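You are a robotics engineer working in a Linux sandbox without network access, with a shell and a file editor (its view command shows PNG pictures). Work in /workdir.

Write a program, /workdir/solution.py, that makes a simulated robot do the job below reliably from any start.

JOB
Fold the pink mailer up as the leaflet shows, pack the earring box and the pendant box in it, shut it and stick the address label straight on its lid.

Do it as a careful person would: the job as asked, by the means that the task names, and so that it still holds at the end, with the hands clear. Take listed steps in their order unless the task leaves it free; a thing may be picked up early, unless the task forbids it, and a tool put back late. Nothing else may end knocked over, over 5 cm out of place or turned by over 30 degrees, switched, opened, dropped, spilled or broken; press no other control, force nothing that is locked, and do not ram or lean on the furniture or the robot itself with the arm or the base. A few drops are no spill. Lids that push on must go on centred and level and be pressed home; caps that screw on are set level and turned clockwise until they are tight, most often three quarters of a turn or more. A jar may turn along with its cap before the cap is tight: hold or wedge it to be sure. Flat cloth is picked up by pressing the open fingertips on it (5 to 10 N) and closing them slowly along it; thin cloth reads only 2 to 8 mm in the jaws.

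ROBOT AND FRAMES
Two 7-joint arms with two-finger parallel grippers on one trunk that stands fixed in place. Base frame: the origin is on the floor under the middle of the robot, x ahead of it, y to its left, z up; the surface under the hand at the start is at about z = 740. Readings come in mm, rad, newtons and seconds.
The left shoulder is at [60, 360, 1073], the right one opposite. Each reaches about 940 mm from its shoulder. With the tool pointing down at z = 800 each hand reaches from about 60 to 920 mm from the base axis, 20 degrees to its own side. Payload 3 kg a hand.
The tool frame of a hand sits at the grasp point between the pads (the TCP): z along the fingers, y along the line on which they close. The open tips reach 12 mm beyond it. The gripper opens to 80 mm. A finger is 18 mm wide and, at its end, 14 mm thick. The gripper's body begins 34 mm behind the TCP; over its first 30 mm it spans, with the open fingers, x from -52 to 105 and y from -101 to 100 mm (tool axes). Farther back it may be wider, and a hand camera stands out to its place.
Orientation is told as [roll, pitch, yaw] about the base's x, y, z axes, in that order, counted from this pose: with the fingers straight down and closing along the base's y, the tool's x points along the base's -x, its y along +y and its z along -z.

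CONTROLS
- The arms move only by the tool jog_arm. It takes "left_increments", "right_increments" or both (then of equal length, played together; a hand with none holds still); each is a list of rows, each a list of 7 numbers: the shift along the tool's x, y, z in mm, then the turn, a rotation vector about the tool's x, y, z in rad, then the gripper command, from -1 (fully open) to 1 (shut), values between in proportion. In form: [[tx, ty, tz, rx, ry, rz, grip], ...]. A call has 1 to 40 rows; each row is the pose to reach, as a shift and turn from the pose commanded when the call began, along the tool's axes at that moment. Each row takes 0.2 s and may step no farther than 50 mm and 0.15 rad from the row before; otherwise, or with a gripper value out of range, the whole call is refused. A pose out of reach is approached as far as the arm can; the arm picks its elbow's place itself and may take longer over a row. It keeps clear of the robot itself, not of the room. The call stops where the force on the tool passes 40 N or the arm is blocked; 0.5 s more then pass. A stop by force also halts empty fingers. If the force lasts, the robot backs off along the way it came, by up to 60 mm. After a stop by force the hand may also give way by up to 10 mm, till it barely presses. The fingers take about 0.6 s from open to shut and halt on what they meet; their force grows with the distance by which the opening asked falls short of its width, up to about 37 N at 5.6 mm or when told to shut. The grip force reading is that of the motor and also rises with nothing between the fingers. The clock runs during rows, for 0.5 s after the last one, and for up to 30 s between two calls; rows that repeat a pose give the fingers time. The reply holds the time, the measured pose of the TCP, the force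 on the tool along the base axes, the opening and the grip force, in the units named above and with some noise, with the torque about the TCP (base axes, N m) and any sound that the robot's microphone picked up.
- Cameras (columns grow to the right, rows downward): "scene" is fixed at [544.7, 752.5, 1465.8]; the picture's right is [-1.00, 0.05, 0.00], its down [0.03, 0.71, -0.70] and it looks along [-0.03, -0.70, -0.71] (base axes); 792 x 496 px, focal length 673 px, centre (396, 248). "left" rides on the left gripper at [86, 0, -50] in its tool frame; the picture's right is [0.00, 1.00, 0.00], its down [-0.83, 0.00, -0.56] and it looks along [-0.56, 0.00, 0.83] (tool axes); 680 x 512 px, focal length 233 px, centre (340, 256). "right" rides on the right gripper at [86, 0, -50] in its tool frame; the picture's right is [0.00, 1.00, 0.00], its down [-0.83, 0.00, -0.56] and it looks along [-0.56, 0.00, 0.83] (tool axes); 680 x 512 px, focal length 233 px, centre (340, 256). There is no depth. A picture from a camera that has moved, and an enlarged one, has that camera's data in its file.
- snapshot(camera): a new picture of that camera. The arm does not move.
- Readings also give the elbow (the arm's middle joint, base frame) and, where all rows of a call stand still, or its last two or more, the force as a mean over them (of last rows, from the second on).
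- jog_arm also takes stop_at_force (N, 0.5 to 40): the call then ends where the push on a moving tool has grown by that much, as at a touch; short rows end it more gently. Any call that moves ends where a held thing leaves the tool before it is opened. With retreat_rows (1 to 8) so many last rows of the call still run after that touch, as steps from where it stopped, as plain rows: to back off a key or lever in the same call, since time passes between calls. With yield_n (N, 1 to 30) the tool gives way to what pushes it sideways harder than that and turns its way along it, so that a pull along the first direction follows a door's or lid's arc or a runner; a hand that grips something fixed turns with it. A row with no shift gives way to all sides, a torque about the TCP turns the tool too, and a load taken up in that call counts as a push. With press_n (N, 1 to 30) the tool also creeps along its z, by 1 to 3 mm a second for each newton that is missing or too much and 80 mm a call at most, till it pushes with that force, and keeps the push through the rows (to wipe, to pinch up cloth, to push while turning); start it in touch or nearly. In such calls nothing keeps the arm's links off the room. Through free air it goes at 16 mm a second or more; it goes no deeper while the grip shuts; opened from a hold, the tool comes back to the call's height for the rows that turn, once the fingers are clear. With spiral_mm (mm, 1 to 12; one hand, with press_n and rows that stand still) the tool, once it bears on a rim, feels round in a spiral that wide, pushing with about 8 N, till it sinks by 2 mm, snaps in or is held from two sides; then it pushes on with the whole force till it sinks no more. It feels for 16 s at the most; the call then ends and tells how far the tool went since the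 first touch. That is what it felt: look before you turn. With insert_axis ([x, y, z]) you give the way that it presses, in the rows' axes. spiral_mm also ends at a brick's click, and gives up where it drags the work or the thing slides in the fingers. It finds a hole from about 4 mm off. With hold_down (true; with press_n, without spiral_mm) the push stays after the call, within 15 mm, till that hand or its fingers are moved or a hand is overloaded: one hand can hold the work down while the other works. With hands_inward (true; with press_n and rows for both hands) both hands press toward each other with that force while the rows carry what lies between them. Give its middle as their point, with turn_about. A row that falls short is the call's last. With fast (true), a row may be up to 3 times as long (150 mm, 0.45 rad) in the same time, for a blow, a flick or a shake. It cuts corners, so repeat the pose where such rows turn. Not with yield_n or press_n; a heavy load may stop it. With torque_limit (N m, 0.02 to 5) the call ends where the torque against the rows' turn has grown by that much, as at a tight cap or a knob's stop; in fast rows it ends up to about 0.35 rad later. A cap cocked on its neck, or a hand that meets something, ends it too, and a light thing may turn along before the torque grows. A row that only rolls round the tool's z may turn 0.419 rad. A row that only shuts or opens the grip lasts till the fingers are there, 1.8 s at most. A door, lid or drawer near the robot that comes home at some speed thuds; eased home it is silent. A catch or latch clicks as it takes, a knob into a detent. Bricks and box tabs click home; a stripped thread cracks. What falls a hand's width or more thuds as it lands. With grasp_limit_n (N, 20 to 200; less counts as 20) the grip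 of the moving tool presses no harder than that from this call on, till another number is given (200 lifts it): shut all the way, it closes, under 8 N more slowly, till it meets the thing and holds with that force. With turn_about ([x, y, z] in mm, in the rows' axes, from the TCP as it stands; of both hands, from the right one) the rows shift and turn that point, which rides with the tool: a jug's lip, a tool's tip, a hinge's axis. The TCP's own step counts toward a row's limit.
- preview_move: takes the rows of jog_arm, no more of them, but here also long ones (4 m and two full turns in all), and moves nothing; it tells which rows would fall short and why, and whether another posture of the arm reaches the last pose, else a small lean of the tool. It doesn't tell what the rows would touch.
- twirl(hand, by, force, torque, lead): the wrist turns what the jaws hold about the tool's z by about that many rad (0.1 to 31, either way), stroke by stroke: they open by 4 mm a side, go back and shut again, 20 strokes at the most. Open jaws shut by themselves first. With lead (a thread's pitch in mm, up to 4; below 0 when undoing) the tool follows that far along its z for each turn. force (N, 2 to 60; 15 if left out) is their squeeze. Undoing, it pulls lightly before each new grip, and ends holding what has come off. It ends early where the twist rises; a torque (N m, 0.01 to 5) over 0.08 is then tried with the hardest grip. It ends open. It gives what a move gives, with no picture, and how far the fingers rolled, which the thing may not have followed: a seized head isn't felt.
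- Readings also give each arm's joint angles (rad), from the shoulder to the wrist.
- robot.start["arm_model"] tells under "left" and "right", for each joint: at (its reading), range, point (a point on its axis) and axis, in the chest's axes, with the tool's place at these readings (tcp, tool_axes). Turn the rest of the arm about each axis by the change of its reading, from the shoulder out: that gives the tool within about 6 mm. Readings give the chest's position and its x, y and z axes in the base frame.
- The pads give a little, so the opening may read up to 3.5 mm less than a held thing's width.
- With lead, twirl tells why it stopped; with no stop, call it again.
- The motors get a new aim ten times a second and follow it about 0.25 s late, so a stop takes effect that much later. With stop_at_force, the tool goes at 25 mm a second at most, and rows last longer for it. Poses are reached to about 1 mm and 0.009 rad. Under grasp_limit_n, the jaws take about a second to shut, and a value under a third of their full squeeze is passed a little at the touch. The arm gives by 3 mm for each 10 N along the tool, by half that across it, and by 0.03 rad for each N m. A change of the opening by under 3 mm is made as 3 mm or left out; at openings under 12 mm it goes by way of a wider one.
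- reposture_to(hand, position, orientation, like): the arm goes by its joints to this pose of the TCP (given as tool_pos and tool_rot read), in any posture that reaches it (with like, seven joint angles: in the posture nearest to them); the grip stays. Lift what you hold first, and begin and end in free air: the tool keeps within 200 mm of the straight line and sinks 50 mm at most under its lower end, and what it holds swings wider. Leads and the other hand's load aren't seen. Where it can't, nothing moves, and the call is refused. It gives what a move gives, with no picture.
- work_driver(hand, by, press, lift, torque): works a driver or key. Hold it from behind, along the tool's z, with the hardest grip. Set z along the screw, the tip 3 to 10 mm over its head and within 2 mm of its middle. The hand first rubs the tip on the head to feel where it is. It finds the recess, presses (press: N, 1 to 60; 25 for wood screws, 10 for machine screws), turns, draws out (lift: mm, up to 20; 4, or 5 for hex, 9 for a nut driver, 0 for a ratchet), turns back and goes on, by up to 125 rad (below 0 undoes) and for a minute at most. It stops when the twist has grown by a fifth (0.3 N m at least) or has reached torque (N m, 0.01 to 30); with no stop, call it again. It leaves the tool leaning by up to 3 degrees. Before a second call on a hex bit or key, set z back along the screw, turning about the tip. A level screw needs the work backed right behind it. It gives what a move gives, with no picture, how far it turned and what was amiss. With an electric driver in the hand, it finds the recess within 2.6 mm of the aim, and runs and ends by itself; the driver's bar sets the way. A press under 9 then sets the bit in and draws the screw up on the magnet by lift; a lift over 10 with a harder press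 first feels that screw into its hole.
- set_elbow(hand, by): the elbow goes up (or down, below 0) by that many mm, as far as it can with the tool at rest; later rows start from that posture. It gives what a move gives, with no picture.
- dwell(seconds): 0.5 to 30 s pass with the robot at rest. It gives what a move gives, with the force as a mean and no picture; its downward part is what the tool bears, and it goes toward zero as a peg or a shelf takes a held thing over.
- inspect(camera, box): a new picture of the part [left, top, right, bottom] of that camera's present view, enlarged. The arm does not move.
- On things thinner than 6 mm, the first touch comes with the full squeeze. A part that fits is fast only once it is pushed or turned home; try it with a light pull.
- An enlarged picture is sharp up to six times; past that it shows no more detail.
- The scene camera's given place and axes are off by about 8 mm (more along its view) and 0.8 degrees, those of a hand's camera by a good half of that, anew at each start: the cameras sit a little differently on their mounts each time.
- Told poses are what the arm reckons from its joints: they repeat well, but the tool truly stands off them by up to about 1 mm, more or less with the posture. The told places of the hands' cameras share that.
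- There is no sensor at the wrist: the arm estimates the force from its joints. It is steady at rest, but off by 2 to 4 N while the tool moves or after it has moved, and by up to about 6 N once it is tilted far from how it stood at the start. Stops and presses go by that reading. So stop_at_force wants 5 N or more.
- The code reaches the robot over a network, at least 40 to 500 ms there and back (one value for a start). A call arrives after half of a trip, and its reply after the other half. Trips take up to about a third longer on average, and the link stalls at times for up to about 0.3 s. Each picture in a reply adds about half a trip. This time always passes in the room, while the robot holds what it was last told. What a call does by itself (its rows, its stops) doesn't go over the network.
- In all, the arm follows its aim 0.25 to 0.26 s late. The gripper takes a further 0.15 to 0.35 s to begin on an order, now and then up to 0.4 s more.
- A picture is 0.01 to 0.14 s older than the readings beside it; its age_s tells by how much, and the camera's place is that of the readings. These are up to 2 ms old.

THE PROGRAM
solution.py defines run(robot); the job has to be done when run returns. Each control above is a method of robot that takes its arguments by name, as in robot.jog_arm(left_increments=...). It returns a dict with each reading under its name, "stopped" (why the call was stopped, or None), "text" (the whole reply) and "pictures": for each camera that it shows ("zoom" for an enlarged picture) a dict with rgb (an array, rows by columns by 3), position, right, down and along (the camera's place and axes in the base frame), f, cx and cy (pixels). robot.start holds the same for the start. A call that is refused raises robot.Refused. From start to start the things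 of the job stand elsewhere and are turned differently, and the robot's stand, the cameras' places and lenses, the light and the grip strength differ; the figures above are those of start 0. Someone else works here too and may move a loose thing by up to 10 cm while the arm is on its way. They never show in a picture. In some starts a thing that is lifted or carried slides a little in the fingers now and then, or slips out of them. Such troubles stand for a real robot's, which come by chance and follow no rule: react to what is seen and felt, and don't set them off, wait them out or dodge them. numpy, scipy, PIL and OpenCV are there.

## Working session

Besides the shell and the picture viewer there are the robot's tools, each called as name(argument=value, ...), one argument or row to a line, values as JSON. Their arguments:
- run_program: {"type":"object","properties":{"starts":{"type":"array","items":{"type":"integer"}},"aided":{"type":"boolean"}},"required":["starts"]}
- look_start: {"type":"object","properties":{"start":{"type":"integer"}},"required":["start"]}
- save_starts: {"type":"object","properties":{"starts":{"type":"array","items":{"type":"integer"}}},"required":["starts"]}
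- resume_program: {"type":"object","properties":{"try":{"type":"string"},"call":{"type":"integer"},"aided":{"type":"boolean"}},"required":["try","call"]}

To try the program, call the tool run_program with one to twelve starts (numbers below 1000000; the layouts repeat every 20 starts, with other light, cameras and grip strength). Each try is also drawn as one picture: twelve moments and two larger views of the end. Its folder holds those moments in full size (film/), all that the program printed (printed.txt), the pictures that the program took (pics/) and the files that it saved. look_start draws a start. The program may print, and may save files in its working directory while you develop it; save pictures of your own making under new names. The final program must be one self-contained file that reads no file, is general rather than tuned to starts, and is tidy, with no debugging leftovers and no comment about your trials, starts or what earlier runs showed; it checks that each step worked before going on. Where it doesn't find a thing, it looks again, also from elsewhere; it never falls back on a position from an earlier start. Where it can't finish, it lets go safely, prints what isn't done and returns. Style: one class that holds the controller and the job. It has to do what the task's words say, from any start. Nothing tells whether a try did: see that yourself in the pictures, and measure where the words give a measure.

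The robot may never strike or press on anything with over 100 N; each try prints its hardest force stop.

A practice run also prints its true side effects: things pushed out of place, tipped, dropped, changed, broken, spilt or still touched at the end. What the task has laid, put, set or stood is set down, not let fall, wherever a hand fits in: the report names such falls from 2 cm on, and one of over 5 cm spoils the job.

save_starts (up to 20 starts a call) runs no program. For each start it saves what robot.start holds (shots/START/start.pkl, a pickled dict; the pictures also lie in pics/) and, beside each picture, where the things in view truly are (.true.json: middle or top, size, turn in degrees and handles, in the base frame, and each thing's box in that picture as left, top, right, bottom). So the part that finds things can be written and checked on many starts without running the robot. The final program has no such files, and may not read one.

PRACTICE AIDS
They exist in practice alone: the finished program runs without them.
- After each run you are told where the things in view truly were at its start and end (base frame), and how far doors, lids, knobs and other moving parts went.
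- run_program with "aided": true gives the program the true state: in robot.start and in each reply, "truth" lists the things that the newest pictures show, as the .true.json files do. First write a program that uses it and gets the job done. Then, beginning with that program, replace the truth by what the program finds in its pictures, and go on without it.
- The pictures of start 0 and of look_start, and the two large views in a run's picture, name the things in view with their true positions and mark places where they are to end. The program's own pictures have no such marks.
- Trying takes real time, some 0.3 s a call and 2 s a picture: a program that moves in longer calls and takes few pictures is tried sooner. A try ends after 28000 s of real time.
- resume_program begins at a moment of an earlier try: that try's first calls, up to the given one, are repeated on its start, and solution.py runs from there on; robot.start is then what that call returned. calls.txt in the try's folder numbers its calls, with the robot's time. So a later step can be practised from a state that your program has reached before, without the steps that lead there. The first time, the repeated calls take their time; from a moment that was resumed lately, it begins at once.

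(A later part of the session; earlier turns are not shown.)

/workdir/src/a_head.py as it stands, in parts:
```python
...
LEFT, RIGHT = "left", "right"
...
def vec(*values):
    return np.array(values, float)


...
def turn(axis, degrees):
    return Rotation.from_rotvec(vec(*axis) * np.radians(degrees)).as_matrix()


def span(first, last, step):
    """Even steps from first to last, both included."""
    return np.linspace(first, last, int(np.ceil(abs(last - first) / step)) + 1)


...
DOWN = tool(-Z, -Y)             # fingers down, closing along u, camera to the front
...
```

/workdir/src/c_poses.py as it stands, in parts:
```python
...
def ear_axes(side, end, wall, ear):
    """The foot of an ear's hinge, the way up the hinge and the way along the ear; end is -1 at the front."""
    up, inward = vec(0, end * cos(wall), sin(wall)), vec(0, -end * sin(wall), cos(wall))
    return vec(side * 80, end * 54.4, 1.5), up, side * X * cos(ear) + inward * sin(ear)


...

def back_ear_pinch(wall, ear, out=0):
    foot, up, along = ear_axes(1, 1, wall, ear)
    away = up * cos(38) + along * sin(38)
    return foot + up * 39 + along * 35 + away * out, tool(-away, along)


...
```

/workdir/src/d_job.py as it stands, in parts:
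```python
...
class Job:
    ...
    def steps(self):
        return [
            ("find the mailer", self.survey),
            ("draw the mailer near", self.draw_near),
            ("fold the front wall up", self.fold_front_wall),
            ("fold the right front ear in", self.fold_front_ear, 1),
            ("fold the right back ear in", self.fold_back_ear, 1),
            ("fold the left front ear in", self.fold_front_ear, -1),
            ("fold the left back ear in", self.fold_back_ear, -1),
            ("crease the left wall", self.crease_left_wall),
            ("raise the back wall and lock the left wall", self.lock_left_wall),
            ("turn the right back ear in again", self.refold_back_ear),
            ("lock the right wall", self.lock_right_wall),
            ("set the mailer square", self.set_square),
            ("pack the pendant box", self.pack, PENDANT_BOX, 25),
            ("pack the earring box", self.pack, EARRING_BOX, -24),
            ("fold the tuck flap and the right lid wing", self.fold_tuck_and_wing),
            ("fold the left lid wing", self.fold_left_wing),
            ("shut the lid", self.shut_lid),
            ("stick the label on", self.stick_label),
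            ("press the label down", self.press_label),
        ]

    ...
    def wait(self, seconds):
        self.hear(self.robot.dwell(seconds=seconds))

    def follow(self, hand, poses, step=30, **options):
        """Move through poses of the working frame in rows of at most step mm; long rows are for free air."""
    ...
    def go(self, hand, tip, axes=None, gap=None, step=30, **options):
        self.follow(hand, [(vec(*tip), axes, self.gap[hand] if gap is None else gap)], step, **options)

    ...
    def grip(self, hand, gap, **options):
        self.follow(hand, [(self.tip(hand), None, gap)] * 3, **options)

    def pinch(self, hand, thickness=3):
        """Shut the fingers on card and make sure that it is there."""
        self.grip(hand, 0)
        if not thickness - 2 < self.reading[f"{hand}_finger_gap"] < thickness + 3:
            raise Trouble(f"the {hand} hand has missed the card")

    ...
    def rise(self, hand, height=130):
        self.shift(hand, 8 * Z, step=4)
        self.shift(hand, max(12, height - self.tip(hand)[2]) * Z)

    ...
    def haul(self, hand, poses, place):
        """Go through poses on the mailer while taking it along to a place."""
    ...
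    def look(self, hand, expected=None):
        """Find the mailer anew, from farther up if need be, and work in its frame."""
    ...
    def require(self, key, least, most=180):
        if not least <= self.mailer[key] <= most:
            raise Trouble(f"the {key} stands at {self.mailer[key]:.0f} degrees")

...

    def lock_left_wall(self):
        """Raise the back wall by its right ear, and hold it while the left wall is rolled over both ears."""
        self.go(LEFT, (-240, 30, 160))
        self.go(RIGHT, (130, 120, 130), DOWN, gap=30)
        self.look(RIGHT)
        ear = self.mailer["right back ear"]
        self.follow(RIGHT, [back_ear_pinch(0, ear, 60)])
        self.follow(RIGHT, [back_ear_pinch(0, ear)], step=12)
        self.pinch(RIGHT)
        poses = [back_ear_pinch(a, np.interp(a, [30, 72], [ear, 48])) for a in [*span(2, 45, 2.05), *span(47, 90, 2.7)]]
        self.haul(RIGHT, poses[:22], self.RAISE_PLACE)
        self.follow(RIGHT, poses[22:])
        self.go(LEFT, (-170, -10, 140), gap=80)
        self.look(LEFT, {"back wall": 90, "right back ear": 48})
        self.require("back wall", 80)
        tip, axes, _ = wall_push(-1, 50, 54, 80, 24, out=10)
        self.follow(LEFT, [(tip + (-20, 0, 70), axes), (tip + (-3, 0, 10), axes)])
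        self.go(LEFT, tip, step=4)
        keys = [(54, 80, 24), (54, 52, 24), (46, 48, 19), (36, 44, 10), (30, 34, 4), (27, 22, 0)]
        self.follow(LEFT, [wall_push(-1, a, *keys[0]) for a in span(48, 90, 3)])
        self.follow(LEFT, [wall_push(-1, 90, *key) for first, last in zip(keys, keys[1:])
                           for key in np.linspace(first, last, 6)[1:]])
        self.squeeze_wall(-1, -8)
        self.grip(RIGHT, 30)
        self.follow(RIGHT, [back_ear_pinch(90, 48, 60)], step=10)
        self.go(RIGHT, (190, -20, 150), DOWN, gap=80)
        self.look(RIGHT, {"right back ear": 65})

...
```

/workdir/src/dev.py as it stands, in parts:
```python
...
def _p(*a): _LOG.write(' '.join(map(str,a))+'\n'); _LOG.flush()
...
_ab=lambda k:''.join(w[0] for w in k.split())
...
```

run_program(
  starts=[1,2,3,4],
  aided=true,
)

```text
start 1: the program ran to its end; ended at 989 s after 446 calls; force stops 0; side effects: none; picture: runs/078_start1/film.png
truly, at the start (base frame, mm): pink mailer middle [489.0, -33.0, 741.0], turned -53.0 degrees; earring box middle [480.0, 288.0, 760.0], turned -89.0 degrees; pink mailer inside top [492.0, -31.0, 743.0], turned -53.0 degrees; pendant box middle [590.0, 290.0, 760.0], turned -89.0 degrees; address label middle [519.0, -320.0, 815.0], turned -108.0 degrees; pink mailer right front ear middle [484.0, -166.0, 741.0], turned to -0.0 degrees (shut 90.0, open 0.0); pink mailer right outer wall middle [557.0, -125.0, 741.0], turned to -0.0 degrees (shut 90.0, open 0.0); pink mailer right wall top middle [577.0, -152.0, 741.0], turned to 0.0 degrees (shut 90.0, open 0.0); pink mailer right inner wall middle [597.0, -179.0, 741.0], turned to 0.0 degrees (shut 90.0, open 0.0); label feeder middle [560.0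, -333.0, 777.0], turned -108.0 degrees; pink mailer front wall middle [421.0, -84.0, 741.0], turned to 0.0 degrees (shut 90.0, open 0.0); pink mailer right back ear middle [617.0, -67.0, 741.0], turned to 0.0 degrees (shut 90.0, open 0.0); order board middle [540.0, 289.0, 745.0], turned -89.0 degrees; pink mailer back wall middle [556.0, 17.0, 741.0], turned to -0.0 degrees (shut 90.0, open 0.0); pink mailer left front ear middle [360.0, 0.0, 741.0], turned to -0.0 degrees (shut 90.0, open 0.0); pink mailer right lid wing middle [679.0, -9.0, 741.0], turned to 0.0 degrees (shut 90.0, open 0.0)
truly, at the end (base frame, mm): address label middle [525.0, 10.0, 802.0], turned -89.0 degrees; label feeder middle [560.0, -333.0, 777.0], turned -108.0 degrees; order board middle [540.0, 289.0, 745.0], turned -89.0 degrees; pink mailer left wall top middle [527.0, 113.0, 803.0], turned to 90.2 degrees (shut 90.0, open 0.0); pink mailer left outer wall middle [527.0, 116.0, 772.0], turned to 89.5 degrees (shut 90.0, open 0.0); pink mailer left inner wall middle [527.0, 109.0, 773.0], turned to 89.2 degrees (shut 90.0, open 0.0); pink mailer left lid wing middle [529.0, 102.0, 778.0], turned to 96.4 degrees (shut 90.0, open 0.0); pink mailer right wall top middle [529.0, -47.0, 803.0], turned to 88.8 degrees (shut 90.0, open 0.0); pink mailer lid middle [528.0, 33.0, 800.0], turned to 91.5 degrees (shut 90.0, open 0.0); pink mailer right outer wall middle [529.0, -51.0, 772.0], turned to 89.5 degrees (shut 90.0, open 0.0); pink mailer right inner wall middle [528.0, -44.0, 773.0], turned to 90.6 degrees (shut 90.0, open 0.0); pink mailer right lid wing middle [530.0, -37.0, 778.0], turned to 94.9 degrees (shut 90.0, open 0.0); pink mailer front wall middle [474.0, 32.0, 772.0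], turned to 89.4 degrees (shut 90.0, open 0.0); pink mailer tuck flap middle [477.0, 32.0, 771.0], turned to 88.1 degrees (shut 90.0, open 0.0); pink mailer back wall middle [581.0, 33.0, 772.0], turned to 91.0 degrees (shut 90.0, open 0.0)
truly, parts that move: pink mailer right front ear turns from 90 (shut) to 0 (open) degrees: -0 at the start, -28.2 to 146.5 on the way, 89.5 at the end; pink mailer right outer wall turns from 90 (shut) to 0 (open) degrees: -0 at the start, -0 to 90.4 on the way, 89.5 at the end; pink mailer right wall top turns from 90 (shut) to 0 (open) degrees: 0 at the start, -0.2 to 98.9 on the way, 88.8 at the end; pink mailer right inner wall turns from 90 (shut) to 0 (open) degrees: 0 at the start, 0 to 101.5 on the way, 90.6 at the end; pink mailer front wall turns from 90 (shut) to 0 (open) degrees: 0 at the start, 0 to 147.1 on the way, 89.4 at the end; pink mailer right back ear turns from 90 (shut) to 0 (open) degrees: 0 at the start, 0 to 143.6 on the way, 89.5 at the end; pink mailer back wall turns from 90 (shut) to 0 (open) degrees: -0 at the start, -0 to 91.3 on the way, 91 at the end; pink mailer left front ear turns from 90 (shut) to 0 (open) degrees: -0 at the start, -28.2 to 146.4 on the way, 89.5 at the end
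The mailer is folded, packed, shut and labelled.

start 2: the program ran to its end; ended at 383 s after 202 calls; force stops 0; side effects: order box right front ear is still touched; order box right back ear is still touched; picture: runs/078_start2/film.png
truly, at the start (base frame, mm): pink mailer middle [476.0, -40.0, 741.0], turned -73.0 degrees; earring box middle [490.0, 332.0, 760.0], turned -98.0 degrees; pink mailer inside top [480.0, -39.0, 743.0], turned -73.0 degrees; pendant box middle [599.0, 317.0, 760.0], turned -98.0 degrees; address label middle [546.0, -328.0, 815.0], turned -65.0 degrees; label feeder middle [585.0, -311.0, 777.0], turned -65.0 degrees; order board middle [549.0, 324.0, 745.0], turned -98.0 degrees; pink mailer right inner wall middle [530.0, -213.0, 741.0], turned to 0.0 degrees (shut 90.0, open 0.0); pink mailer right wall top middle [520.0, -181.0, 741.0], turned to 0.0 degrees (shut 90.0, open 0.0); pink mailer right back ear middle [586.0, -114.0, 741.0], turned to 0.0 degrees (shut 90.0, open 0.0); pink mailer right outer wall middle [510.0, -149.0, 741.0], turned to -0.0 degrees (shut 90.0, open 0.0); pink mailer left inner wall middle [422.0, 133.0, 741.0], turned to 0.0 degrees (shut 90.0, open 0.0); pink mailer right lid wing middle [664.0, -79.0, 741.0], turned to 0.0 degrees (shut 90.0, open 0.0); pink mailer left wall top middle [431.0, 101.0, 741.0], turned to 0.0 degrees (shut 90.0, open 0.0); pink mailer left back ear middle [524.0, 84.0, 741.0], turned to 0.0 degrees (shut 90.0, open 0.0); pink mailer right front ear middle [428.0, -164.0, 741.0], turned to -0.0 degrees (shut 90.0, open 0.0)
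truly, at the end (base frame, mm): pink mailer middle [429.0, -84.0, 742.0], turned -41.0 degrees; earring box middle [490.0, 332.0, 760.0], turned -98.0 degrees; pink mailer inside top [431.0, -81.0, 743.0], turned -41.0 degrees; pendant box middle [599.0, 317.0, 760.0], turned -98.0 degrees; pink mailer right back ear middle [543.0, -77.0, 768.0], turned to 85.8 degrees (shut 90.0, open 0.0); pink mailer right lid wing middle [610.0, -20.0, 752.0], turned to 0.6 degrees (shut 90.0, open 0.0); pink mailer back wall middle [484.0, -20.0, 744.0], turned to 5.2 degrees (shut 90.0, open 0.0); pink mailer right outer wall middle [514.0, -159.0, 742.0], turned to 0.5 degrees (shut 90.0, open 0.0); pink mailer lid middle [539.0, 42.0, 751.0], turned to -0.5 degrees (shut 90.0, open 0.0); pink mailer right wall top middle [540.0, -181.0, 742.0], turned to -0.5 degrees (shut 90.0, open 0.0); pink mailer right front ear middle [465.0, -158.0, 772.0], turned to 97.4 degrees (shut 90.0, open 0.0); pink mailer right inner wall middle [565.0, -203.0, 742.0], turned to -0.5 degrees (shut 90.0, open 0.0); pink mailer left back ear middle [421.0, 30.0, 768.0], turned to 87.4 degrees (shut 90.0, open 0.0); pink mailer front wall middle [392.0, -125.0, 772.0], turned to 87.2 degrees (shut 90.0, open 0.0); pink mailer tuck flap middle [591.0, 101.0, 758.0], turned to 0.0 degrees (shut 90.0, open 0.0); pink mailer left lid wing middle [468.0, 104.0, 751.0], turned to 0.0 degrees (shut 90.0, open 0.0)
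truly, parts that move: pink mailer right inner wall turns from 90 (shut) to 0 (open) degrees: 0 at the start, -0.6 to 0.2 on the way, -0.5 at the end; pink mailer right wall top turns from 90 (shut) to 0 (open) degrees: 0 at the start, -0.8 to 0.2 on the way, -0.5 at the end; pink mailer right back ear turns from 90 (shut) to 0 (open) degrees: 0 at the start, 0 to 139.9 on the way, 85.8 at the end; pink mailer right outer wall turns from 90 (shut) to 0 (open) degrees: -0 at the start, -0 to 0.6 on the way, 0.5 at the end; pink mailer left inner wall turns from 90 (shut) to 0 (open) degrees: 0 at the start, 0 to 50.4 on the way, 25.6 at the end; pink mailer right lid wing turns from 90 (shut) to 0 (open) degrees: 0 at the start, 0 to 0.6 on the way, 0.6 at the end; pink mailer left wall top turns from 90 (shut) to 0 (open) degrees: 0 at the start, -0.1 to 93.5 on the way, 54.1 at the end; pink mailer left back ear turns from 90 (shut) to 0 (open) degrees: 0 at the start, 0 to 149.2 on the way, 87.4 at the end
Could not raise the back wall and lock the left wall: the mailer is not seen as expected
Not done: raise the back wall and lock the left wall; turn the right back ear in again; lock the right wall; set the mailer square; pack the pendant box; pack the earring box; fold the tuck flap and the right lid wing; fold the left lid wing; shut the lid; stick the label on; press the label down

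start 3: the program ran to its end; ended at 412 s after 205 calls; force stops 1, the hardest at 40 N; side effects: order box right back ear is still touched; picture: runs/078_start3/film.png
truly, at the start (base frame, mm): pink mailer middle [493.0, -17.0, 741.0], turned -85.0 degrees; earring box middle [504.0, 319.0, 760.0], turned -72.0 degrees; pink mailer inside top [497.0, -17.0, 743.0], turned -85.0 degrees; pendant box middle [609.0, 353.0, 760.0], turned -72.0 degrees; address label middle [529.0, -309.0, 815.0], turned -62.0 degrees; pink mailer right back ear middle [585.0, -113.0, 741.0], turned to 0.0 degrees (shut 90.0, open 0.0); label feeder middle [567.0, -289.0, 777.0], turned -62.0 degrees; pink mailer right lid wing middle [669.0, -95.0, 741.0], turned to 0.0 degrees (shut 90.0, open 0.0); order board middle [561.0, 338.0, 745.0], turned -72.0 degrees; pink mailer right wall top middle [507.0, -165.0, 741.0], turned to 0.0 degrees (shut 90.0, open 0.0); pink mailer right outer wall middle [504.0, -131.0, 741.0], turned to -0.0 degrees (shut 90.0, open 0.0); pink mailer right inner wall middle [510.0, -198.0, 741.0], turned to 0.0 degrees (shut 90.0, open 0.0); pink mailer back wall middle [577.0, -9.0, 741.0], turned to -0.0 degrees (shut 90.0, open 0.0); pink mailer left inner wall middle [475.0, 163.0, 741.0], turned to 0.0 degrees (shut 90.0, open 0.0); pink mailer lid middle [659.0, -1.0, 741.0], turned to -0.0 degrees (shut 90.0, open 0.0); pink mailer left wall top middle [479.0, 130.0, 741.0], turned to 0.0 degrees (shut 90.0, open 0.0)
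truly, at the end (base frame, mm): pink mailer middle [425.0, -52.0, 742.0], turned -54.0 degrees; earring box middle [504.0, 319.0, 760.0], turned -72.0 degrees; pink mailer inside top [428.0, -50.0, 743.0], turned -54.0 degrees; pendant box middle [609.0, 353.0, 760.0], turned -72.0 degrees; pink mailer right back ear middle [540.0, -74.0, 767.0], turned to 77.1 degrees (shut 90.0, open 0.0); pink mailer right lid wing middle [616.0, -31.0, 749.0], turned to 0.5 degrees (shut 90.0, open 0.0); pink mailer back wall middle [493.0, -3.0, 744.0], turned to 3.9 degrees (shut 90.0, open 0.0); pink mailer right outer wall middle [491.0, -145.0, 742.0], turned to 0.0 degrees (shut 90.0, open 0.0); pink mailer right wall top middle [511.0, -172.0, 742.0], turned to -0.1 degrees (shut 90.0, open 0.0); pink mailer lid middle [561.0, 45.0, 749.0], turned to -0.6 degrees (shut 90.0, open 0.0); pink mailer right front ear middle [446.0, -137.0, 772.0], turned to 86.3 degrees (shut 90.0, open 0.0); pink mailer right inner wall middle [530.0, -199.0, 742.0], turned to 0.1 degrees (shut 90.0, open 0.0); pink mailer left back ear middle [444.0, 61.0, 767.0], turned to 87.7 degrees (shut 90.0, open 0.0); pink mailer front wall middle [379.0, -85.0, 772.0], turned to 86.2 degrees (shut 90.0, open 0.0); pink mailer tuck flap middle [625.0, 91.0, 753.0], turned to 0.0 degrees (shut 90.0, open 0.0); pink mailer left lid wing middle [506.0, 122.0, 749.0], turned to 0.0 degrees (shut 90.0, open 0.0)
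truly, parts that move: pink mailer right back ear turns from 90 (shut) to 0 (open) degrees: 0 at the start, 0 to 139.2 on the way, 77.1 at the end; pink mailer right lid wing turns from 90 (shut) to 0 (open) degrees: 0 at the start, 0 to 0.5 on the way, 0.5 at the end; pink mailer right wall top turns from 90 (shut) to 0 (open) degrees: 0 at the start, -0.1 to 0.1 on the way, -0.1 at the end; pink mailer right outer wall turns from 90 (shut) to 0 (open) degrees: -0 at the start, -0 to 0.1 on the way, 0 at the end; pink mailer right inner wall turns from 90 (shut) to 0 (open) degrees: 0 at the start, 0 to 0.2 on the way, 0.1 at the end; pink mailer back wall turns from 90 (shut) to 0 (open) degrees: -0 at the start, -0 to 13.4 on the way, 3.9 at the end; pink mailer left inner wall turns from 90 (shut) to 0 (open) degrees: 0 at the start, 0 to 48 on the way, 23.5 at the end; pink mailer lid turns from 90 (shut) to 0 (open) degrees: -0 at the start, -0.6 to 0.1 on the way, -0.6 at the end
Could not raise the back wall and lock the left wall: the mailer is not seen as expected
Not done: raise the back wall and lock the left wall; turn the right back ear in again; lock the right wall; set the mailer square; pack the pendant box; pack the earring box; fold the tuck flap and the right lid wing; fold the left lid wing; shut the lid; stick the label on; press the label down

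start 4: the program ran to its end; ended at 1032 s after 463 calls; force stops 0; side effects: none; picture: runs/078_start4/film.png
truly, at the start (base frame, mm): pink mailer middle [515.0, -1.0, 741.0], turned -78.0 degrees; earring box middle [508.0, 299.0, 760.0], turned -105.0 degrees; pink mailer inside top [519.0, 0.0, 743.0], turned -78.0 degrees; pendant box middle [614.0, 269.0, 760.0], turned -105.0 degrees; address label middle [561.0, -309.0, 815.0], turned -112.0 degrees; order board middle [566.0, 283.0, 745.0], turned -105.0 degrees; pink mailer left inner wall middle [478.0, 176.0, 741.0], turned to 0.0 degrees (shut 90.0, open 0.0); pink mailer left wall top middle [485.0, 144.0, 741.0], turned to 0.0 degrees (shut 90.0, open 0.0); pink mailer left back ear middle [575.0, 117.0, 741.0], turned to 0.0 degrees (shut 90.0, open 0.0); pink mailer left outer wall middle [492.0, 110.0, 741.0], turned to -0.0 degrees (shut 90.0, open 0.0); pink mailer left lid wing middle [660.0, 125.0, 741.0], turned to 0.0 degrees (shut 90.0, open 0.0); label feeder middle [601.0, -325.0, 777.0], turned -112.0 degrees; pink mailer left front ear middle [413.0, 84.0, 741.0], turned to -0.0 degrees (shut 90.0, open 0.0); pink mailer right inner wall middle [551.0, -179.0, 741.0], turned to 0.0 degrees (shut 90.0, open 0.0); pink mailer right wall top middle [544.0, -146.0, 741.0], turned to 0.0 degrees (shut 90.0, open 0.0); pink mailer back wall middle [598.0, 16.0, 741.0], turned to -0.0 degrees (shut 90.0, open 0.0)
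truly, at the end (base frame, mm): address label middle [520.0, 12.0, 802.0], turned -90.0 degrees; label feeder middle [601.0, -325.0, 777.0], turned -112.0 degrees; order board middle [566.0, 283.0, 745.0], turned -105.0 degrees; pink mailer left wall top middle [525.0, 114.0, 802.0], turned to 92.2 degrees (shut 90.0, open 0.0); pink mailer left outer wall middle [525.0, 117.0, 772.0], turned to 89.6 degrees (shut 90.0, open 0.0); pink mailer left lid wing middle [525.0, 104.0, 778.0], turned to 92.9 degrees (shut 90.0, open 0.0); pink mailer left inner wall middle [524.0, 110.0, 772.0], turned to 87.2 degrees (shut 90.0, open 0.0); pink mailer right wall top middle [522.0, -47.0, 803.0], turned to 89.9 degrees (shut 90.0, open 0.0); pink mailer lid middle [524.0, 33.0, 800.0], turned to 91.5 degrees (shut 90.0, open 0.0); pink mailer right outer wall middle [522.0, -50.0, 772.0], turned to 89.5 degrees (shut 90.0, open 0.0); pink mailer right inner wall middle [522.0, -43.0, 773.0], turned to 89.4 degrees (shut 90.0, open 0.0); pink mailer right lid wing middle [523.0, -37.0, 778.0], turned to 94.8 degrees (shut 90.0, open 0.0); pink mailer front wall middle [469.0, 34.0, 772.0], turned to 89.4 degrees (shut 90.0, open 0.0); pink mailer tuck flap middle [472.0, 34.0, 771.0], turned to 88.1 degrees (shut 90.0, open 0.0); pink mailer back wall middle [577.0, 33.0, 772.0], turned to 91.0 degrees (shut 90.0, open 0.0); black jar lid middle [660.0, 590.0, 747.0], turned 90.0 degrees
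truly, parts that move: pink mailer left inner wall turns from 90 (shut) to 0 (open) degrees: 0 at the start, 0 to 107.4 on the way, 87.2 at the end; pink mailer left wall top turns from 90 (shut) to 0 (open) degrees: 0 at the start, -0.1 to 98.4 on the way, 92.2 at the end; pink mailer left back ear turns from 90 (shut) to 0 (open) degrees: 0 at the start, 0 to 150.3 on the way, 89.5 at the end; pink mailer left outer wall turns from 90 (shut) to 0 (open) degrees: -0 at the start, -0 to 90.4 on the way, 89.6 at the end; pink mailer left lid wing turns from 90 (shut) to 0 (open) degrees: 0 at the start, -0.4 to 157.4 on the way, 92.9 at the end; pink mailer left front ear turns from 90 (shut) to 0 (open) degrees: -0 at the start, -35.8 to 146.4 on the way, 89.5 at the end; pink mailer right inner wall turns from 90 (shut) to 0 (open) degrees: 0 at the start, 0 to 109 on the way, 89.4 at the end; pink mailer right wall top turns from 90 (shut) to 0 (open) degrees: 0 at the start, -0.2 to 99.3 on the way, 89.9 at the end
The mailer is folded, packed, shut and labelled.
```

```bash
cd /workdir; for s in 2 3; do ./lv 78_$s | cut -c1-200; sed -n '/=== 8/,$p' runs/078_start$s/log.txt | grep '^ m#' | sed 's/  */ /g' | cut -c1-200; done
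```

```text
=== 0 find the mailer #0 t=0
=== 1 draw the mailer near #30 t=42
 L#33 draw_near:843 r sh0.92 (475.6,-40.4,-72.5)±0.1 err[-0.4 -0.4 0.5] tilt0
 L#41 draw_near:843 r sh0.90 (430.2,-0.2,-85.5)±0.1 err[0.2 -0.2 -0.5] tilt0
 L#49 draw_near:843 r sh0.88 (425.7,-2.4,-83.2)±0.1 err[-0.3 -0.4 -0.2] tilt0
=== 2 fold the front wall up #50 t=72
 L#54 fold_front_wall:877 r sh0.88 (426.4,-2.3,-83.1)±0.2 err[0.4 -0.3 -0.1] tilt0
 L#69 fold_front_wall:885 l sh0.89 (430.2,-1.2,-84.0)±0.2 err[1.2 -0.2 -0. ] tilt0 fw*=86±0/86 lfe*=-13±0/-13 rfe*=-15±12/-13
=== 3 fold the right front ear in #69 t=116
 L#74 fold_front_ear:893 r sh0.96 (429.2,-1.1,-84.1)±0.1 err[0.2 -0.1 -0.1] tilt0 rfe*=-13±0/-13
 L#89 fold_front_ear:906 r sh0.79 (429.0,-2.4,-84.1)±0.1 err[-1. -0.4 -0.1] tilt0 fw*=86±0/86 rfe*=87±0/86
=== 4 fold the right back ear in #90 t=167
 L#94 fold_back_ear:914 r sh0.94 (430.2,-1.4,-84.1)±0.2 err[0.2 0.6 -0.1] tilt0
 L#111 fold_back_ear:927 r sh0.94 (431.4,-1.9,-83.9)±0.2 err[0.4 0.1 0.1] tilt0 rbe*=81±0/82
=== 5 fold the left front ear in #114 t=212
 L#119 fold_front_ear:893 l sh0.94 (431.5,-2.2,-83.7)±0.2 err[0.5 -0.2 0.3] tilt0 lfe*=-13±0/-13
 L#134 fold_front_ear:906 l sh0.84 (431.4,-2.0,-83.7)±0.1 err[0.4 -0. 0.3] tilt0 fw*=87±0/86 lfe*=87±0/87
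=== 6 fold the left back ear in #135 t=261
 L#139 fold_back_ear:914 l sh0.91 (431.4,-2.3,-83.7)±0.2 err[0.4 -0.3 0.3] tilt0
 L#156 fold_back_ear:927 l sh0.96 (432.2,-2.0,-83.9)±0.2 err[0.2 -0. 0.1] tilt0 lbe*=88±0/88
=== 7 crease the left wall #157 t=304
 L#167 curl_wall:940,crease_left_wall:953 l sh0.90 (433.4,-3.3,-83.6)±0.2 err[0.4 -1.3 0.4] tilt0 lwt*=18±4/24 liw*=9±5/3
 L#180 crease_left_wall:960 l sh0.92 (432.8,-2.2,-83.8)±0.3 err[-0.2 -0.2 0.2] tilt0 low*=49±0/50 lwt*=38±7/54 liw*=51±9/26
=== 8 raise the back wall and lock the left wall #180 t=354
 L#184 lock_left_wall:985 r sh0.93 (432.6,-2.0,-83.7)±0.2 err[-0.4 -0. 0.3] tilt0 lwt=38±3/54 liw=51±3/26
 L#192 lock_left_wall:994 l sh0.22 (506.9,28.5,-82.8)±1.1 err[76.9 111.5 -41.8] tilt0 bw*=122±0/6 rfe=85±3/98 rbe*=48±12/86
 L#195 lock_left_wall:994 l sh0.12 (507.7,28.2,-82.6)±1.4 err[78.7 111.2 -41.6] tilt0 bw*=123±0/6 rfe=85±3/98 rbe*=48±12/86
 L#198 lock_left_wall:994 l sh0.12 (505.6,24.1,-83.0)±1.6 err[76.6 108.1 -42. ] tilt0 bw*=117±12/5 rfe=85±3/98 rbe*=39±12/86
PRINT Could not raise the back wall and lock the left wall: the mailer is not seen as expected
mounts {'left': array([-2.1, -2.1, 1.9, 0.1, -0.2, 0.4]), 'right': array([3.7, 0.7, 4.9, 0. , -0.1, 0. ])} t=382
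 m#181 lock_left_wall:983 l[-240. 30. 160.] e[-0. 0.5 0.2] a0.3 F[1 1 1] g69.8 oF[ 0 1 -1] q4:0.31 
 m#182 lock_left_wall:984 r[130. 120. 130.] e[ 0.7 -0.1 0.5] a0.4 F[ 0 -1 0] g30.4 oF[0 1 1] q4:0.87 
 m#185 lock_left_wall:987 r[ 90.4 140.7 72.7] e[ 0.5 -0.1 0.8] a0.2 F[ 0 0 -2] g30.4 oF[0 2 1] q2:0.54 
 m#186 lock_left_wall:988 r[85.1 93.4 36.1] e[ 0.2 -0.2 1.3] a0.2 F[-1 -1 -1] g30.4 oF[0 2 1] q2:0.64 
 m#187 pinch:693,lock_left_wall:989 r[85.1 93.4 36.1] e[ 0.3 -0.1 0.6] a0.2 F[-1 0 -1] g2.2 oF[0 2 1] q2:0.64 
 m#188 haul:728,lock_left_wall:991 r[ 64.8 145.1 52.3] e[-0.5 0.3 1. ] a0.3 F[0 1 2] g2.8 oF[0 1 1] q2:0.97 
 m#189 lock_left_wall:992 r[103.4 28.4 40.5] e[-1.2 2.9 11.5] a4.3 F[-8 13 26] g3.2 oF[1 0 2] q6:0.25 
 m#190 lock_left_wall:993 l[-170. -10. 140.] e[0.1 0.4 0. ] a0.2 F[0 2 1] g79.8 oF[-7 5 12] q4:0.45 
 m#193 lock_left_wall:994 l[-170. -10. 180.] e[0.3 0.2 0.5] a0.2 F[0 1 0] g79.8 oF[-7 6 10] q4:0.47 
 m#196 lock_left_wall:994 l[-170. -10. 220.] e[ 0.2 0.5 -0.1] a0.2 F[1 0 1] g79.8 oF[-7 6 10] q4:0.50 
 m#199 lock_left_wall:994 l[-170. -10. 260.] e[0.3 0.4 0.3] a0.2 F[0 1 1] g79.8 oF[-7 5 10] q4:0.55 
=== 0 find the mailer #0 t=0
=== 1 draw the mailer near #30 t=46
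 L#33 draw_near:843 r sh0.94 (493.0,-17.4,-84.4)±0.1 err[-0. -0.4 0.6] tilt0
 L#41 draw_near:843 r sh0.94 (432.6,-0.8,-85.0)±0.1 err[0.6 0.2 -0. ] tilt0
 L#49 draw_near:843 r sh0.95 (426.6,-3.0,-83.6)±0.1 err[0.6 -0. 0.4] tilt0
=== 2 fold the front wall up #50 t=78
 L#54 fold_front_wall:877 r sh0.87 (426.9,-2.9,-83.6)±0.1 err[0.9 0.1 0.4] tilt0
 L#69 fold_front_wall:885 l sh0.95 (431.3,-0.9,-84.6)±0.2 err[1.3 1.1 0.4] tilt0 fw*=86±0/86 lfe*=-13±0/-13 rfe*=-15±12/-13
=== 3 fold the right front ear in #69 t=123
 L#74 fold_front_ear:893 r sh0.96 (430.7,-1.9,-84.7)±0.2 err[0.7 0.1 0.3] tilt0 rfe*=-13±0/-13
 L#91 fold_front_ear:906 r sh0.74 (427.4,1.1,-81.5)±0.2 err[0.4 0.1 0.5] tilt0 fw*=86±0/86 rfe*=87±0/86
=== 4 fold the right back ear in #92 t=182
 L#96 fold_back_ear:914 r sh0.94 (427.9,0.9,-81.5)±0.2 err[0.9 -0.1 0.5] tilt0
 L#113 fold_back_ear:927 r sh0.95 (428.6,1.2,-81.4)±0.2 err[0.6 0.2 -0.4] tilt0 rbe*=81±0/81
=== 5 fold the left front ear in #116 t=229
 L#121 fold_front_ear:893 l sh0.95 (428.9,1.5,-81.3)±0.2 err[0.9 0.5 -0.3] tilt0 lfe*=-13±0/-13
 L#136 fold_front_ear:906 l sh0.80 (428.8,2.0,-81.2)±0.1 err[-0.2 1. -0.2] tilt0 fw*=87±0/87 lfe*=88±0/87
=== 6 fold the left back ear in #137 t=283
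 L#141 fold_back_ear:914 l sh0.91 (428.8,1.7,-81.2)±0.1 err[-0.2 0.7 -0.2] tilt0
 L#158 fold_back_ear:927 l sh0.97 (429.8,2.3,-81.5)±0.2 err[-0.2 1.3 0.5] tilt0 lbe*=89±0/88
=== 7 crease the left wall #159 t=328
 L#170 curl_wall:940,crease_left_wall:953 l sh0.89 (430.7,0.3,-81.1)±0.2 err[0.7 -0.7 -0.1] tilt0 lwt*=15±5/22 liw*=11±5/5
 L#183 crease_left_wall:960 l sh0.97 (430.0,1.9,-81.5)±0.3 err[-0. 0.9 0.5] tilt0 low*=49±0/50 lwt*=33±4/56 liw*=56±5/24
=== 8 raise the back wall and lock the left wall #183 t=381
 L#187 lock_left_wall:985 r sh0.94 (429.7,1.2,-81.3)±0.2 err[-0.3 0.2 0.7] tilt0 lwt=33±3/56 liw=56±3/24
 L#195 lock_left_wall:994 l sh0.10 (567.2,74.0,-59.6)±1.5 err[142.2 126. -4.6] tilt0 bw*=114±12/4 rbe*=72±12/77
 L#198 lock_left_wall:994 l sh0.14 (440.0,-37.2,-37.4)±0.8 err[15. 14.8 16.6] tilt0 bw*=99±12/4 rbe*=48±12/77
 L#201 lock_left_wall:994 l sh0.10 (438.8,-44.7,-34.3)±2.2 err[13.8 7.3 19.7] tilt0 bw*=99±12/4 rbe*=48±12/77
PRINT Could not raise the back wall and lock the left wall: the mailer is not seen as expected
mounts {'left': array([-1.1, -0.3, -2.9, 0.6, 0. , -0. ]), 'right': array([4.3, -3.2, 1.7, -0.1, 0. , 0.5])} t=412
 m#184 lock_left_wall:983 l[-240. 30. 160.] e[-0.1 -1. 0. ] a0.3 F[-1 -1 1] g69.4 oF[1 2 2] q4:0.27 
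 m#185 lock_left_wall:984 r[130. 120. 130.] e[ 0.2 0.8 -0.2] a0.3 F[0 1 1] g30.0 oF[-2 -1 0] q4:0.89 
 m#188 lock_left_wall:987 r[ 91.2 140.7 72.6] e[-0.1 0.4 0.3] a0.3 F[ 3 -1 3] g30.0 oF[-2 -3 1] q2:0.50 
 m#189 lock_left_wall:988 r[85.5 93.4 36.1] e[-0.2 0.8 0.7] a0.2 F[2 0 2] g30.0 oF[-2 -2 0] q2:0.61 
 m#190 pinch:693,lock_left_wall:989 r[85.5 93.4 36.1] e[-0.1 0.5 0.7] a0.3 F[ 2 -1 4] g2.3 oF[-1 -2 -1] q2:0.61 
 m#191 haul:728,lock_left_wall:991 r[ 74.6 144.7 52.2] e[-0.4 0. 1.2] a0.5 F[-2 1 3] g2.7 oF[-1 -1 -1] q2:0.97 
 m#192 lock_left_wall:992 r[103.4 28.4 40.5] e[-1. 1.5 4.2] a0.2 F[-2 7 9] g5.5 oF[0 0 0] q6:0.11 
 m#193 lock_left_wall:993 l[-170. -10. 140.] e[ 1.2 -0.5 0.4] a0.0 F[-2 -2 0] g79.6 oF[-4 8 10] q4:0.45 
 m#196 lock_left_wall:994 l[-170. -10. 180.] e[-0.1 -0.8 0.3] a0.2 F[-2 0 -1] g79.6 oF[-4 7 8] q4:0.46 
 m#199 lock_left_wall:994 l[-170. -10. 220.] e[-0. -0.9 -0.5] a0.2 F[-2 0 1] g79.6 oF[-2 5 7] q4:0.50 
 m#202 lock_left_wall:994 l[-170. -10. 260.] e[ 0.1 -0.8 0.3] a0.2 F[-2 -1 -1] g79.6 oF[-4 6 7] q4:0.55 
```

View /workdir/runs/078_start1/film.png

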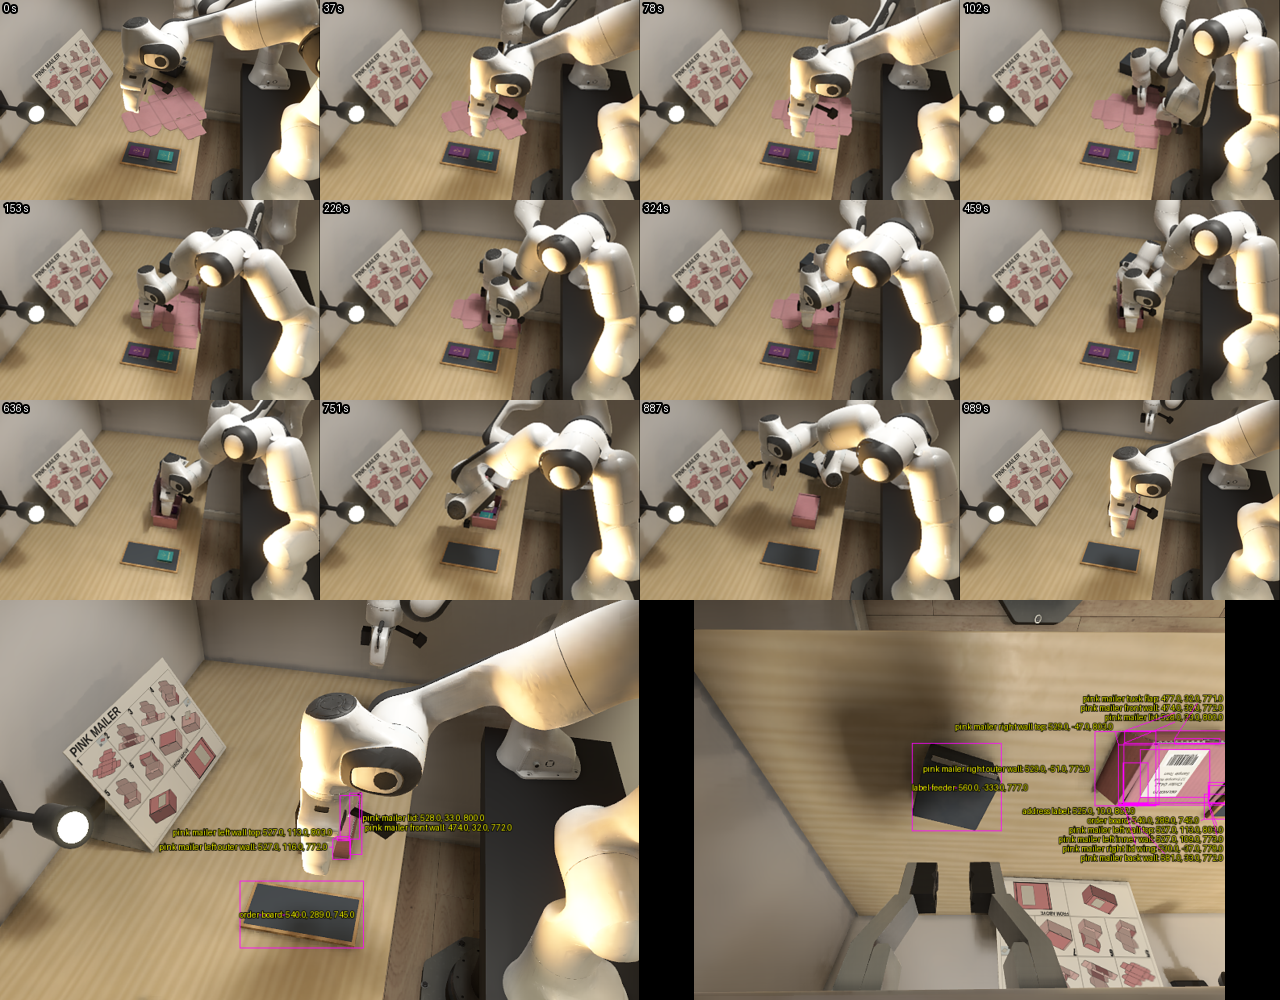

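```bash
cd /workdir; cat > /tmp/x.py <<'E'
def pr(s,hand,tag=''):
    s.robot.snapshot(camera=hand); T=s.robot.fresh; t=T.get('pink mailer')
    _p('PROBE',tag,t and (t['centre'],t['yaw'],t['tilt']),'est',vec(s.mailer['x'],s.mailer['y'],s.mailer['yaw']),*[f"{_ab(k[12:])}={v['now']:.0f}" for k,v in sorted(T.items()) if 'now' in v and abs(v['now'])>1],'ff',s.reading['right_finger_force'],'M',s.reading['right_moment'])
def exp(self):
        self.go(LEFT, (-240, 30, 160))
        self.go(RIGHT, (130, 120, 130), DOWN, gap=30)
        self.look(RIGHT)
        ear = self.mailer["right back ear"]
        self.follow(RIGHT, [back_ear_pinch(0, ear, 60)])
        self.follow(RIGHT, [back_ear_pinch(0, ear)], step=12)
        self.pinch(RIGHT)
        poses = [back_ear_pinch(a, np.interp(a, [30, 72], [ear, 48])) for a in [*span(2, 45, 2.05), *span(47, 90, 2.7)]]
        start = vec(*(self.mailer[key] for key in ("x", "y", "yaw")))
        for k in range(0,22,4):
            n=min(22,k+4)
            self.haul(RIGHT, poses[k:n], start+(vec(*self.RAISE_PLACE)-start)*n/22); pr(self,LEFT,n)
E
./mk2 x 78_2 8; for s in 1 4; do grep -E "lock_left_wall:(989|99[0-4])" runs/078_start$s/log.txt | sed 's/  */ /g' | cut -c1-200; done
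```

```text
resume 078_start2 call 180
 m#181 pinch:693,lock_left_wall:989 r[85.2 93.4 36.1] e[-0. -0.1 -0. ] a0.1 F[-1 -1 0] g2.1 oF[-1 -1 0] q2:0.64 
 m#182 haul:728,lock_left_wall:991 r[ 63.7 148.7 52.3] e[ 0.1 -0.2 0.2] a0.5 F[2 0 1] g2.4 oF[ 0 0 -2] q2:0.96 
 m#183 lock_left_wall:992 r[103.4 28.4 40.5] e[ 0.4 -0.1 2.5] a0.7 F[ 2 -2 10] g2.4 oF[ 0 0 -1] q6:0.10 
 m#184 lock_left_wall:993 l[-170. -10. 140.] e[-0.3 0.2 -0.5] a0.3 F[0 0 1] g80.1 oF[2 1 7] q4:0.45 
 L#186 lock_left_wall:994 l sh0.92 (510.2,29.6,-80.8)±0.2 err[ 1.2 -1.4 0.2] tilt0 bw*=87±0/87 lwt=31±2/56 liw=53±2/23 rbe*=45±4/46
 m#188 pinch:693,lock_left_wall:989 r[84.6 93.4 36.2] e[ 0.1 -0. -0.2] a0.1 F[ 0 -3 -1] g2.2 oF[ 1 0 -1] q2:0.64 
 m#189 haul:728,lock_left_wall:991 r[ 59.9 146.1 52.4] e[0.5 0.4 0.1] a0.3 F[ 2 -3 2] g2.2 oF[1 0 0] q2:0.97 
 m#190 lock_left_wall:992 r[103.4 28.4 40.5] e[ 0.6 -0.4 1.1] a0.2 F[1 0 5] g2.2 oF[ 0 0 -1] q6:0.10 
 m#191 lock_left_wall:993 l[-170. -10. 140.] e[ 0. 0.6 -0.3] a0.2 F[-1 0 -1] g79.6 oF[0 1 5] q4:0.45 
 L#193 lock_left_wall:994 l sh0.85 (511.5,29.5,-81.1)±0.2 err[ 1.5 -1.5 -1.1] tilt0 bw*=88±0/89 lwt=39±2/57 liw=51±2/23 rbe*=49±4/47
```

resume_program(
  try="078_start2",
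  call=180,
  aided=true,
)

```text
start 2: the program ran to its end; ended at 373 s after 19 calls; force stops 0; side effects: order box right back ear is still touched; picture: runs/079_start2/film.png
truly, at the start (base frame, mm): pink mailer middle [476.0, -40.0, 741.0], turned -73.0 degrees; earring box middle [490.0, 332.0, 760.0], turned -98.0 degrees; pink mailer inside top [480.0, -39.0, 743.0], turned -73.0 degrees; pendant box middle [599.0, 317.0, 760.0], turned -98.0 degrees; address label middle [546.0, -328.0, 815.0], turned -65.0 degrees; label feeder middle [585.0, -311.0, 777.0], turned -65.0 degrees; order board middle [549.0, 324.0, 745.0], turned -98.0 degrees; pink mailer right inner wall middle [530.0, -213.0, 741.0], turned to 0.0 degrees (shut 90.0, open 0.0); pink mailer right wall top middle [520.0, -181.0, 741.0], turned to 0.0 degrees (shut 90.0, open 0.0); pink mailer right back ear middle [586.0, -114.0, 741.0], turned to 0.0 degrees (shut 90.0, open 0.0); pink mailer right outer wall middle [510.0, -149.0, 741.0], turned to -0.0 degrees (shut 90.0, open 0.0); pink mailer left inner wall middle [422.0, 133.0, 741.0], turned to 0.0 degrees (shut 90.0, open 0.0); pink mailer right lid wing middle [664.0, -79.0, 741.0], turned to 0.0 degrees (shut 90.0, open 0.0); pink mailer left wall top middle [431.0, 101.0, 741.0], turned to 0.0 degrees (shut 90.0, open 0.0); pink mailer left back ear middle [524.0, 84.0, 741.0], turned to 0.0 degrees (shut 90.0, open 0.0); pink mailer right front ear middle [428.0, -164.0, 741.0], turned to -0.0 degrees (shut 90.0, open 0.0)
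truly, at the end (base frame, mm): pink mailer middle [473.0, 9.0, 745.0], turned -72.0 degrees; earring box middle [490.0, 332.0, 760.0], turned -98.0 degrees; pink mailer inside top [477.0, 10.0, 747.0], turned -72.0 degrees; pendant box middle [599.0, 317.0, 760.0], turned -98.0 degrees; pink mailer right back ear middle [572.0, -51.0, 779.0], turned to 73.2 degrees (shut 90.0, open 0.0); pink mailer right lid wing middle [657.0, -31.0, 780.0], turned to 0.6 degrees (shut 90.0, open 0.0); pink mailer back wall middle [553.0, 34.0, 757.0], turned to 12.4 degrees (shut 90.0, open 0.0); pink mailer right outer wall middle [508.0, -100.0, 745.0], turned to 0.1 degrees (shut 90.0, open 0.0); pink mailer right wall top middle [518.0, -132.0, 745.0], turned to -0.1 degrees (shut 90.0, open 0.0); pink mailer lid middle [629.0, 59.0, 780.0], turned to -0.3 degrees (shut 90.0, open 0.0); pink mailer right front ear middle [466.0, -79.0, 773.0], turned to 86.3 degrees (shut 90.0, open 0.0); pink mailer right inner wall middle [528.0, -164.0, 745.0], turned to 0.1 degrees (shut 90.0, open 0.0); pink mailer left inner wall middle [437.0, 107.0, 821.0], turned to 25.6 degrees (shut 90.0, open 0.0); pink mailer left wall top middle [433.0, 126.0, 794.0], turned to 54.2 degrees (shut 90.0, open 0.0); pink mailer left back ear middle [520.0, 109.0, 779.0], turned to 87.4 degrees (shut 90.0, open 0.0); pink mailer front wall middle [418.0, -9.0, 771.0], turned to 86.4 degrees (shut 90.0, open 0.0)
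truly, parts that move: pink mailer right inner wall turns from 90 (shut) to 0 (open) degrees: 0 at the start, 0 to 0.2 on the way, 0.1 at the end; pink mailer right wall top turns from 90 (shut) to 0 (open) degrees: 0 at the start, -0.2 to 0.2 on the way, -0.1 at the end; pink mailer right back ear turns from 90 (shut) to 0 (open) degrees: 0 at the start, 0 to 139.9 on the way, 73.2 at the end; pink mailer right outer wall turns from 90 (shut) to 0 (open) degrees: -0 at the start, -0 to 0.1 on the way, 0.1 at the end; pink mailer left inner wall turns from 90 (shut) to 0 (open) degrees: 0 at the start, 0 to 50.4 on the way, 25.6 at the end; pink mailer right lid wing turns from 90 (shut) to 0 (open) degrees: 0 at the start, 0 to 0.6 on the way, 0.6 at the end; pink mailer left wall top turns from 90 (shut) to 0 (open) degrees: 0 at the start, -0.1 to 93.5 on the way, 54.2 at the end; pink mailer left back ear turns from 90 (shut) to 0 (open) degrees: 0 at the start, 0 to 149.2 on the way, 87.4 at the end
```

```bash
cd /workdir; grep -E 'PROBE|haul' runs/079_start2/log.txt | sed 's/  */ /g'| cut -c1-250; ls runs/079_start2/pics | grep png
```

```text
 m#188 haul:728,exp:1334 r[ 79.7 103.7 41.3] e[ 0.8 -0. 0.7] a0.5 F[-2 0 -1] g2.2 oF[0 0 2] q2:0.71 
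PROBE 4 ([446.0, 4.0, 742.0], -83.0, 0) est [446.7 3.9 -83.1] bw=7 lbe=88 liw=26 lwt=54 rbe=81 rfe=86 ff 22.0 M [-0.12, -0.06, 0.14]
 m#190 haul:728,exp:1334 r[80. 97.8 45.7] e[ 0.6 -0.1 0.8] a0.6 F[ 0 -1 0] g2.2 oF[0 0 2] q2:0.79 
PROBE 8 ([459.0, 9.0, 742.0], -82.0, 1) est [460.7 9.7 -82.4] bw=14 lbe=88 liw=26 lwt=54 rbe=82 rfe=86 ff 22.0 M [-0.02, 0.2, 0.07]
 m#192 haul:728,exp:1334 r[80.2 91.2 49.2] e[-0.1 -0.2 1.3] a0.4 F[-1 -1 1] g2.6 oF[0 0 2] q2:0.87 
PROBE 12 ([465.0, 13.0, 744.0], -81.0, 3) est [474.8 15.5 -81.7] bw=13 lbe=87 liw=26 lwt=54 rbe=82 rfe=86 ff 21.7 M [-0.1, -0.05, 0.03]
 m#194 haul:728,exp:1334 r[81.8 84.4 51.5] e[ 0.1 -0.1 0.6] a0.5 F[1 0 2] g2.4 oF[0 0 1] q2:0.93 
PROBE 16 ([470.0, 15.0, 745.0], -79.0, 3) est [488.9 21.3 -81. ] bw=12 lbe=87 liw=26 lwt=54 rbe=80 rfe=86 ff 22.0 M [-0.01, 0.03, -0.02]
 m#196 haul:728,exp:1334 r[86. 77.8 52.3] e[-0. -0.1 0.3] a0.5 F[-1 0 2] g2.6 oF[0 0 1] q2:0.96 
PROBE 20 ([472.0, 13.0, 745.0], -75.0, 4) est [503. 27.1 -80.3] bw=12 lbe=87 liw=26 lwt=54 rbe=75 rfe=86 ff 22.6 M [-0.04, 0.08, 0.07]
 m#198 haul:728,exp:1334 r[90.1 66.7 52.3] e[-0.3 -0.1 -0.2] a0.5 F[1 1 0] g2.8 oF[0 0 1] q2:0.97 
PROBE 22 ([473.0, 9.0, 745.0], -72.0, 4) est [510. 30. -80.] bw=12 lbe=87 liw=26 lwt=54 rbe=73 rfe=86 ff 22.2 M [0.08, 0.04, -0.07]
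214_left.png
218_right.png
223_left.png
225_left.png
227_left.png
229_left.png
232_left.png
234_left.png
```

```bash
cd /workdir; python3 - <<'E'
p='src/c_poses.py'; s=open(p).read()
s=s.replace('''def back_ear_pinch(wall, ear, out=0):''','''def back_ear_crank(wall, ear, out=0):
    """A pinch from above on the tip of the right back ear, which works as a crank on the back wall."""
    foot, up, along = ear_axes(1, 1, wall, ear)
    axes = turn(Y, 90 - ear) @ DOWN
    return foot + up * 14 + along * 44 + axes[:, 2] * (6 - out), axes


def back_ear_pinch(wall, ear, out=0):''')
open(p,'w').write(s)
p='src/d_job.py'; s=open(p).read()
a=s.index('    def lock_left_wall(self):'); b=s.index('        self.go(LEFT, (-170, -10, 140), gap=80)')
s=s[:a]+'''    def crease_back_wall(self):
        """Slide the mailer back by its right back ear, then crank the back wall up by it, bearing on the crease."""
        self.go(LEFT, (-240, 30, 160))
        self.go(RIGHT, (110, 70, 130), DOWN, gap=36)
        self.look(RIGHT)
        wall, ear = self.mailer.get("back wall", 0), self.mailer["right back ear"]
        self.follow(RIGHT, [back_ear_crank(wall, ear, 50)])
        self.follow(RIGHT, [back_ear_crank(wall, ear)], step=12)
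        self.pinch(RIGHT)
        self.haul(RIGHT, [back_ear_crank(wall, a) for a in np.linspace(ear, 90, 20)], self.RAISE_PLACE)
        self.follow(RIGHT, [back_ear_crank(wall, 90, -2.5)], step=1)
        self.follow(RIGHT, [back_ear_crank(a, 90, -2.5) for a in span(wall, 65, 2.5)])
        self.wait(5)
        self.follow(RIGHT, [back_ear_crank(a, 90) for a in span(65, 30, 4)])
        self.grip(RIGHT, 30)
        self.rise(RIGHT)
        self.look(RIGHT, {"back wall": 30, "right back ear": ear})
        self.require("back wall", 18)

    def lock_left_wall(self):
        """Raise the back wall by its right ear, and hold it while the left wall is rolled over both ears."""
        self.go(LEFT, (-240, 30, 160))
        self.go(RIGHT, (120, 90, 140), DOWN, gap=30)
        self.look(RIGHT)
        wall, ear = self.mailer["back wall"], self.mailer["right back ear"]
        self.follow(RIGHT, [back_ear_pinch(wall, ear, 60)])
        self.follow(RIGHT, [back_ear_pinch(wall, ear)], step=12)
        self.pinch(RIGHT)
        poses = [back_ear_pinch(a, np.interp(a, [wall, 75], [ear, 48])) for a in span(wall, 90, 2.5)]
        self.follow(RIGHT, [(tip - 2 * Z, axes) for tip, axes in poses])
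'''+s[b:]
s=s.replace('''            ("raise the back wall and lock''','''            ("crease the back wall", self.crease_back_wall),
            ("raise the back wall and lock''')
open(p,'w').write(s)
E
./mk2 78_2 8 10
```

```text
resume 078_start2 call 180
```

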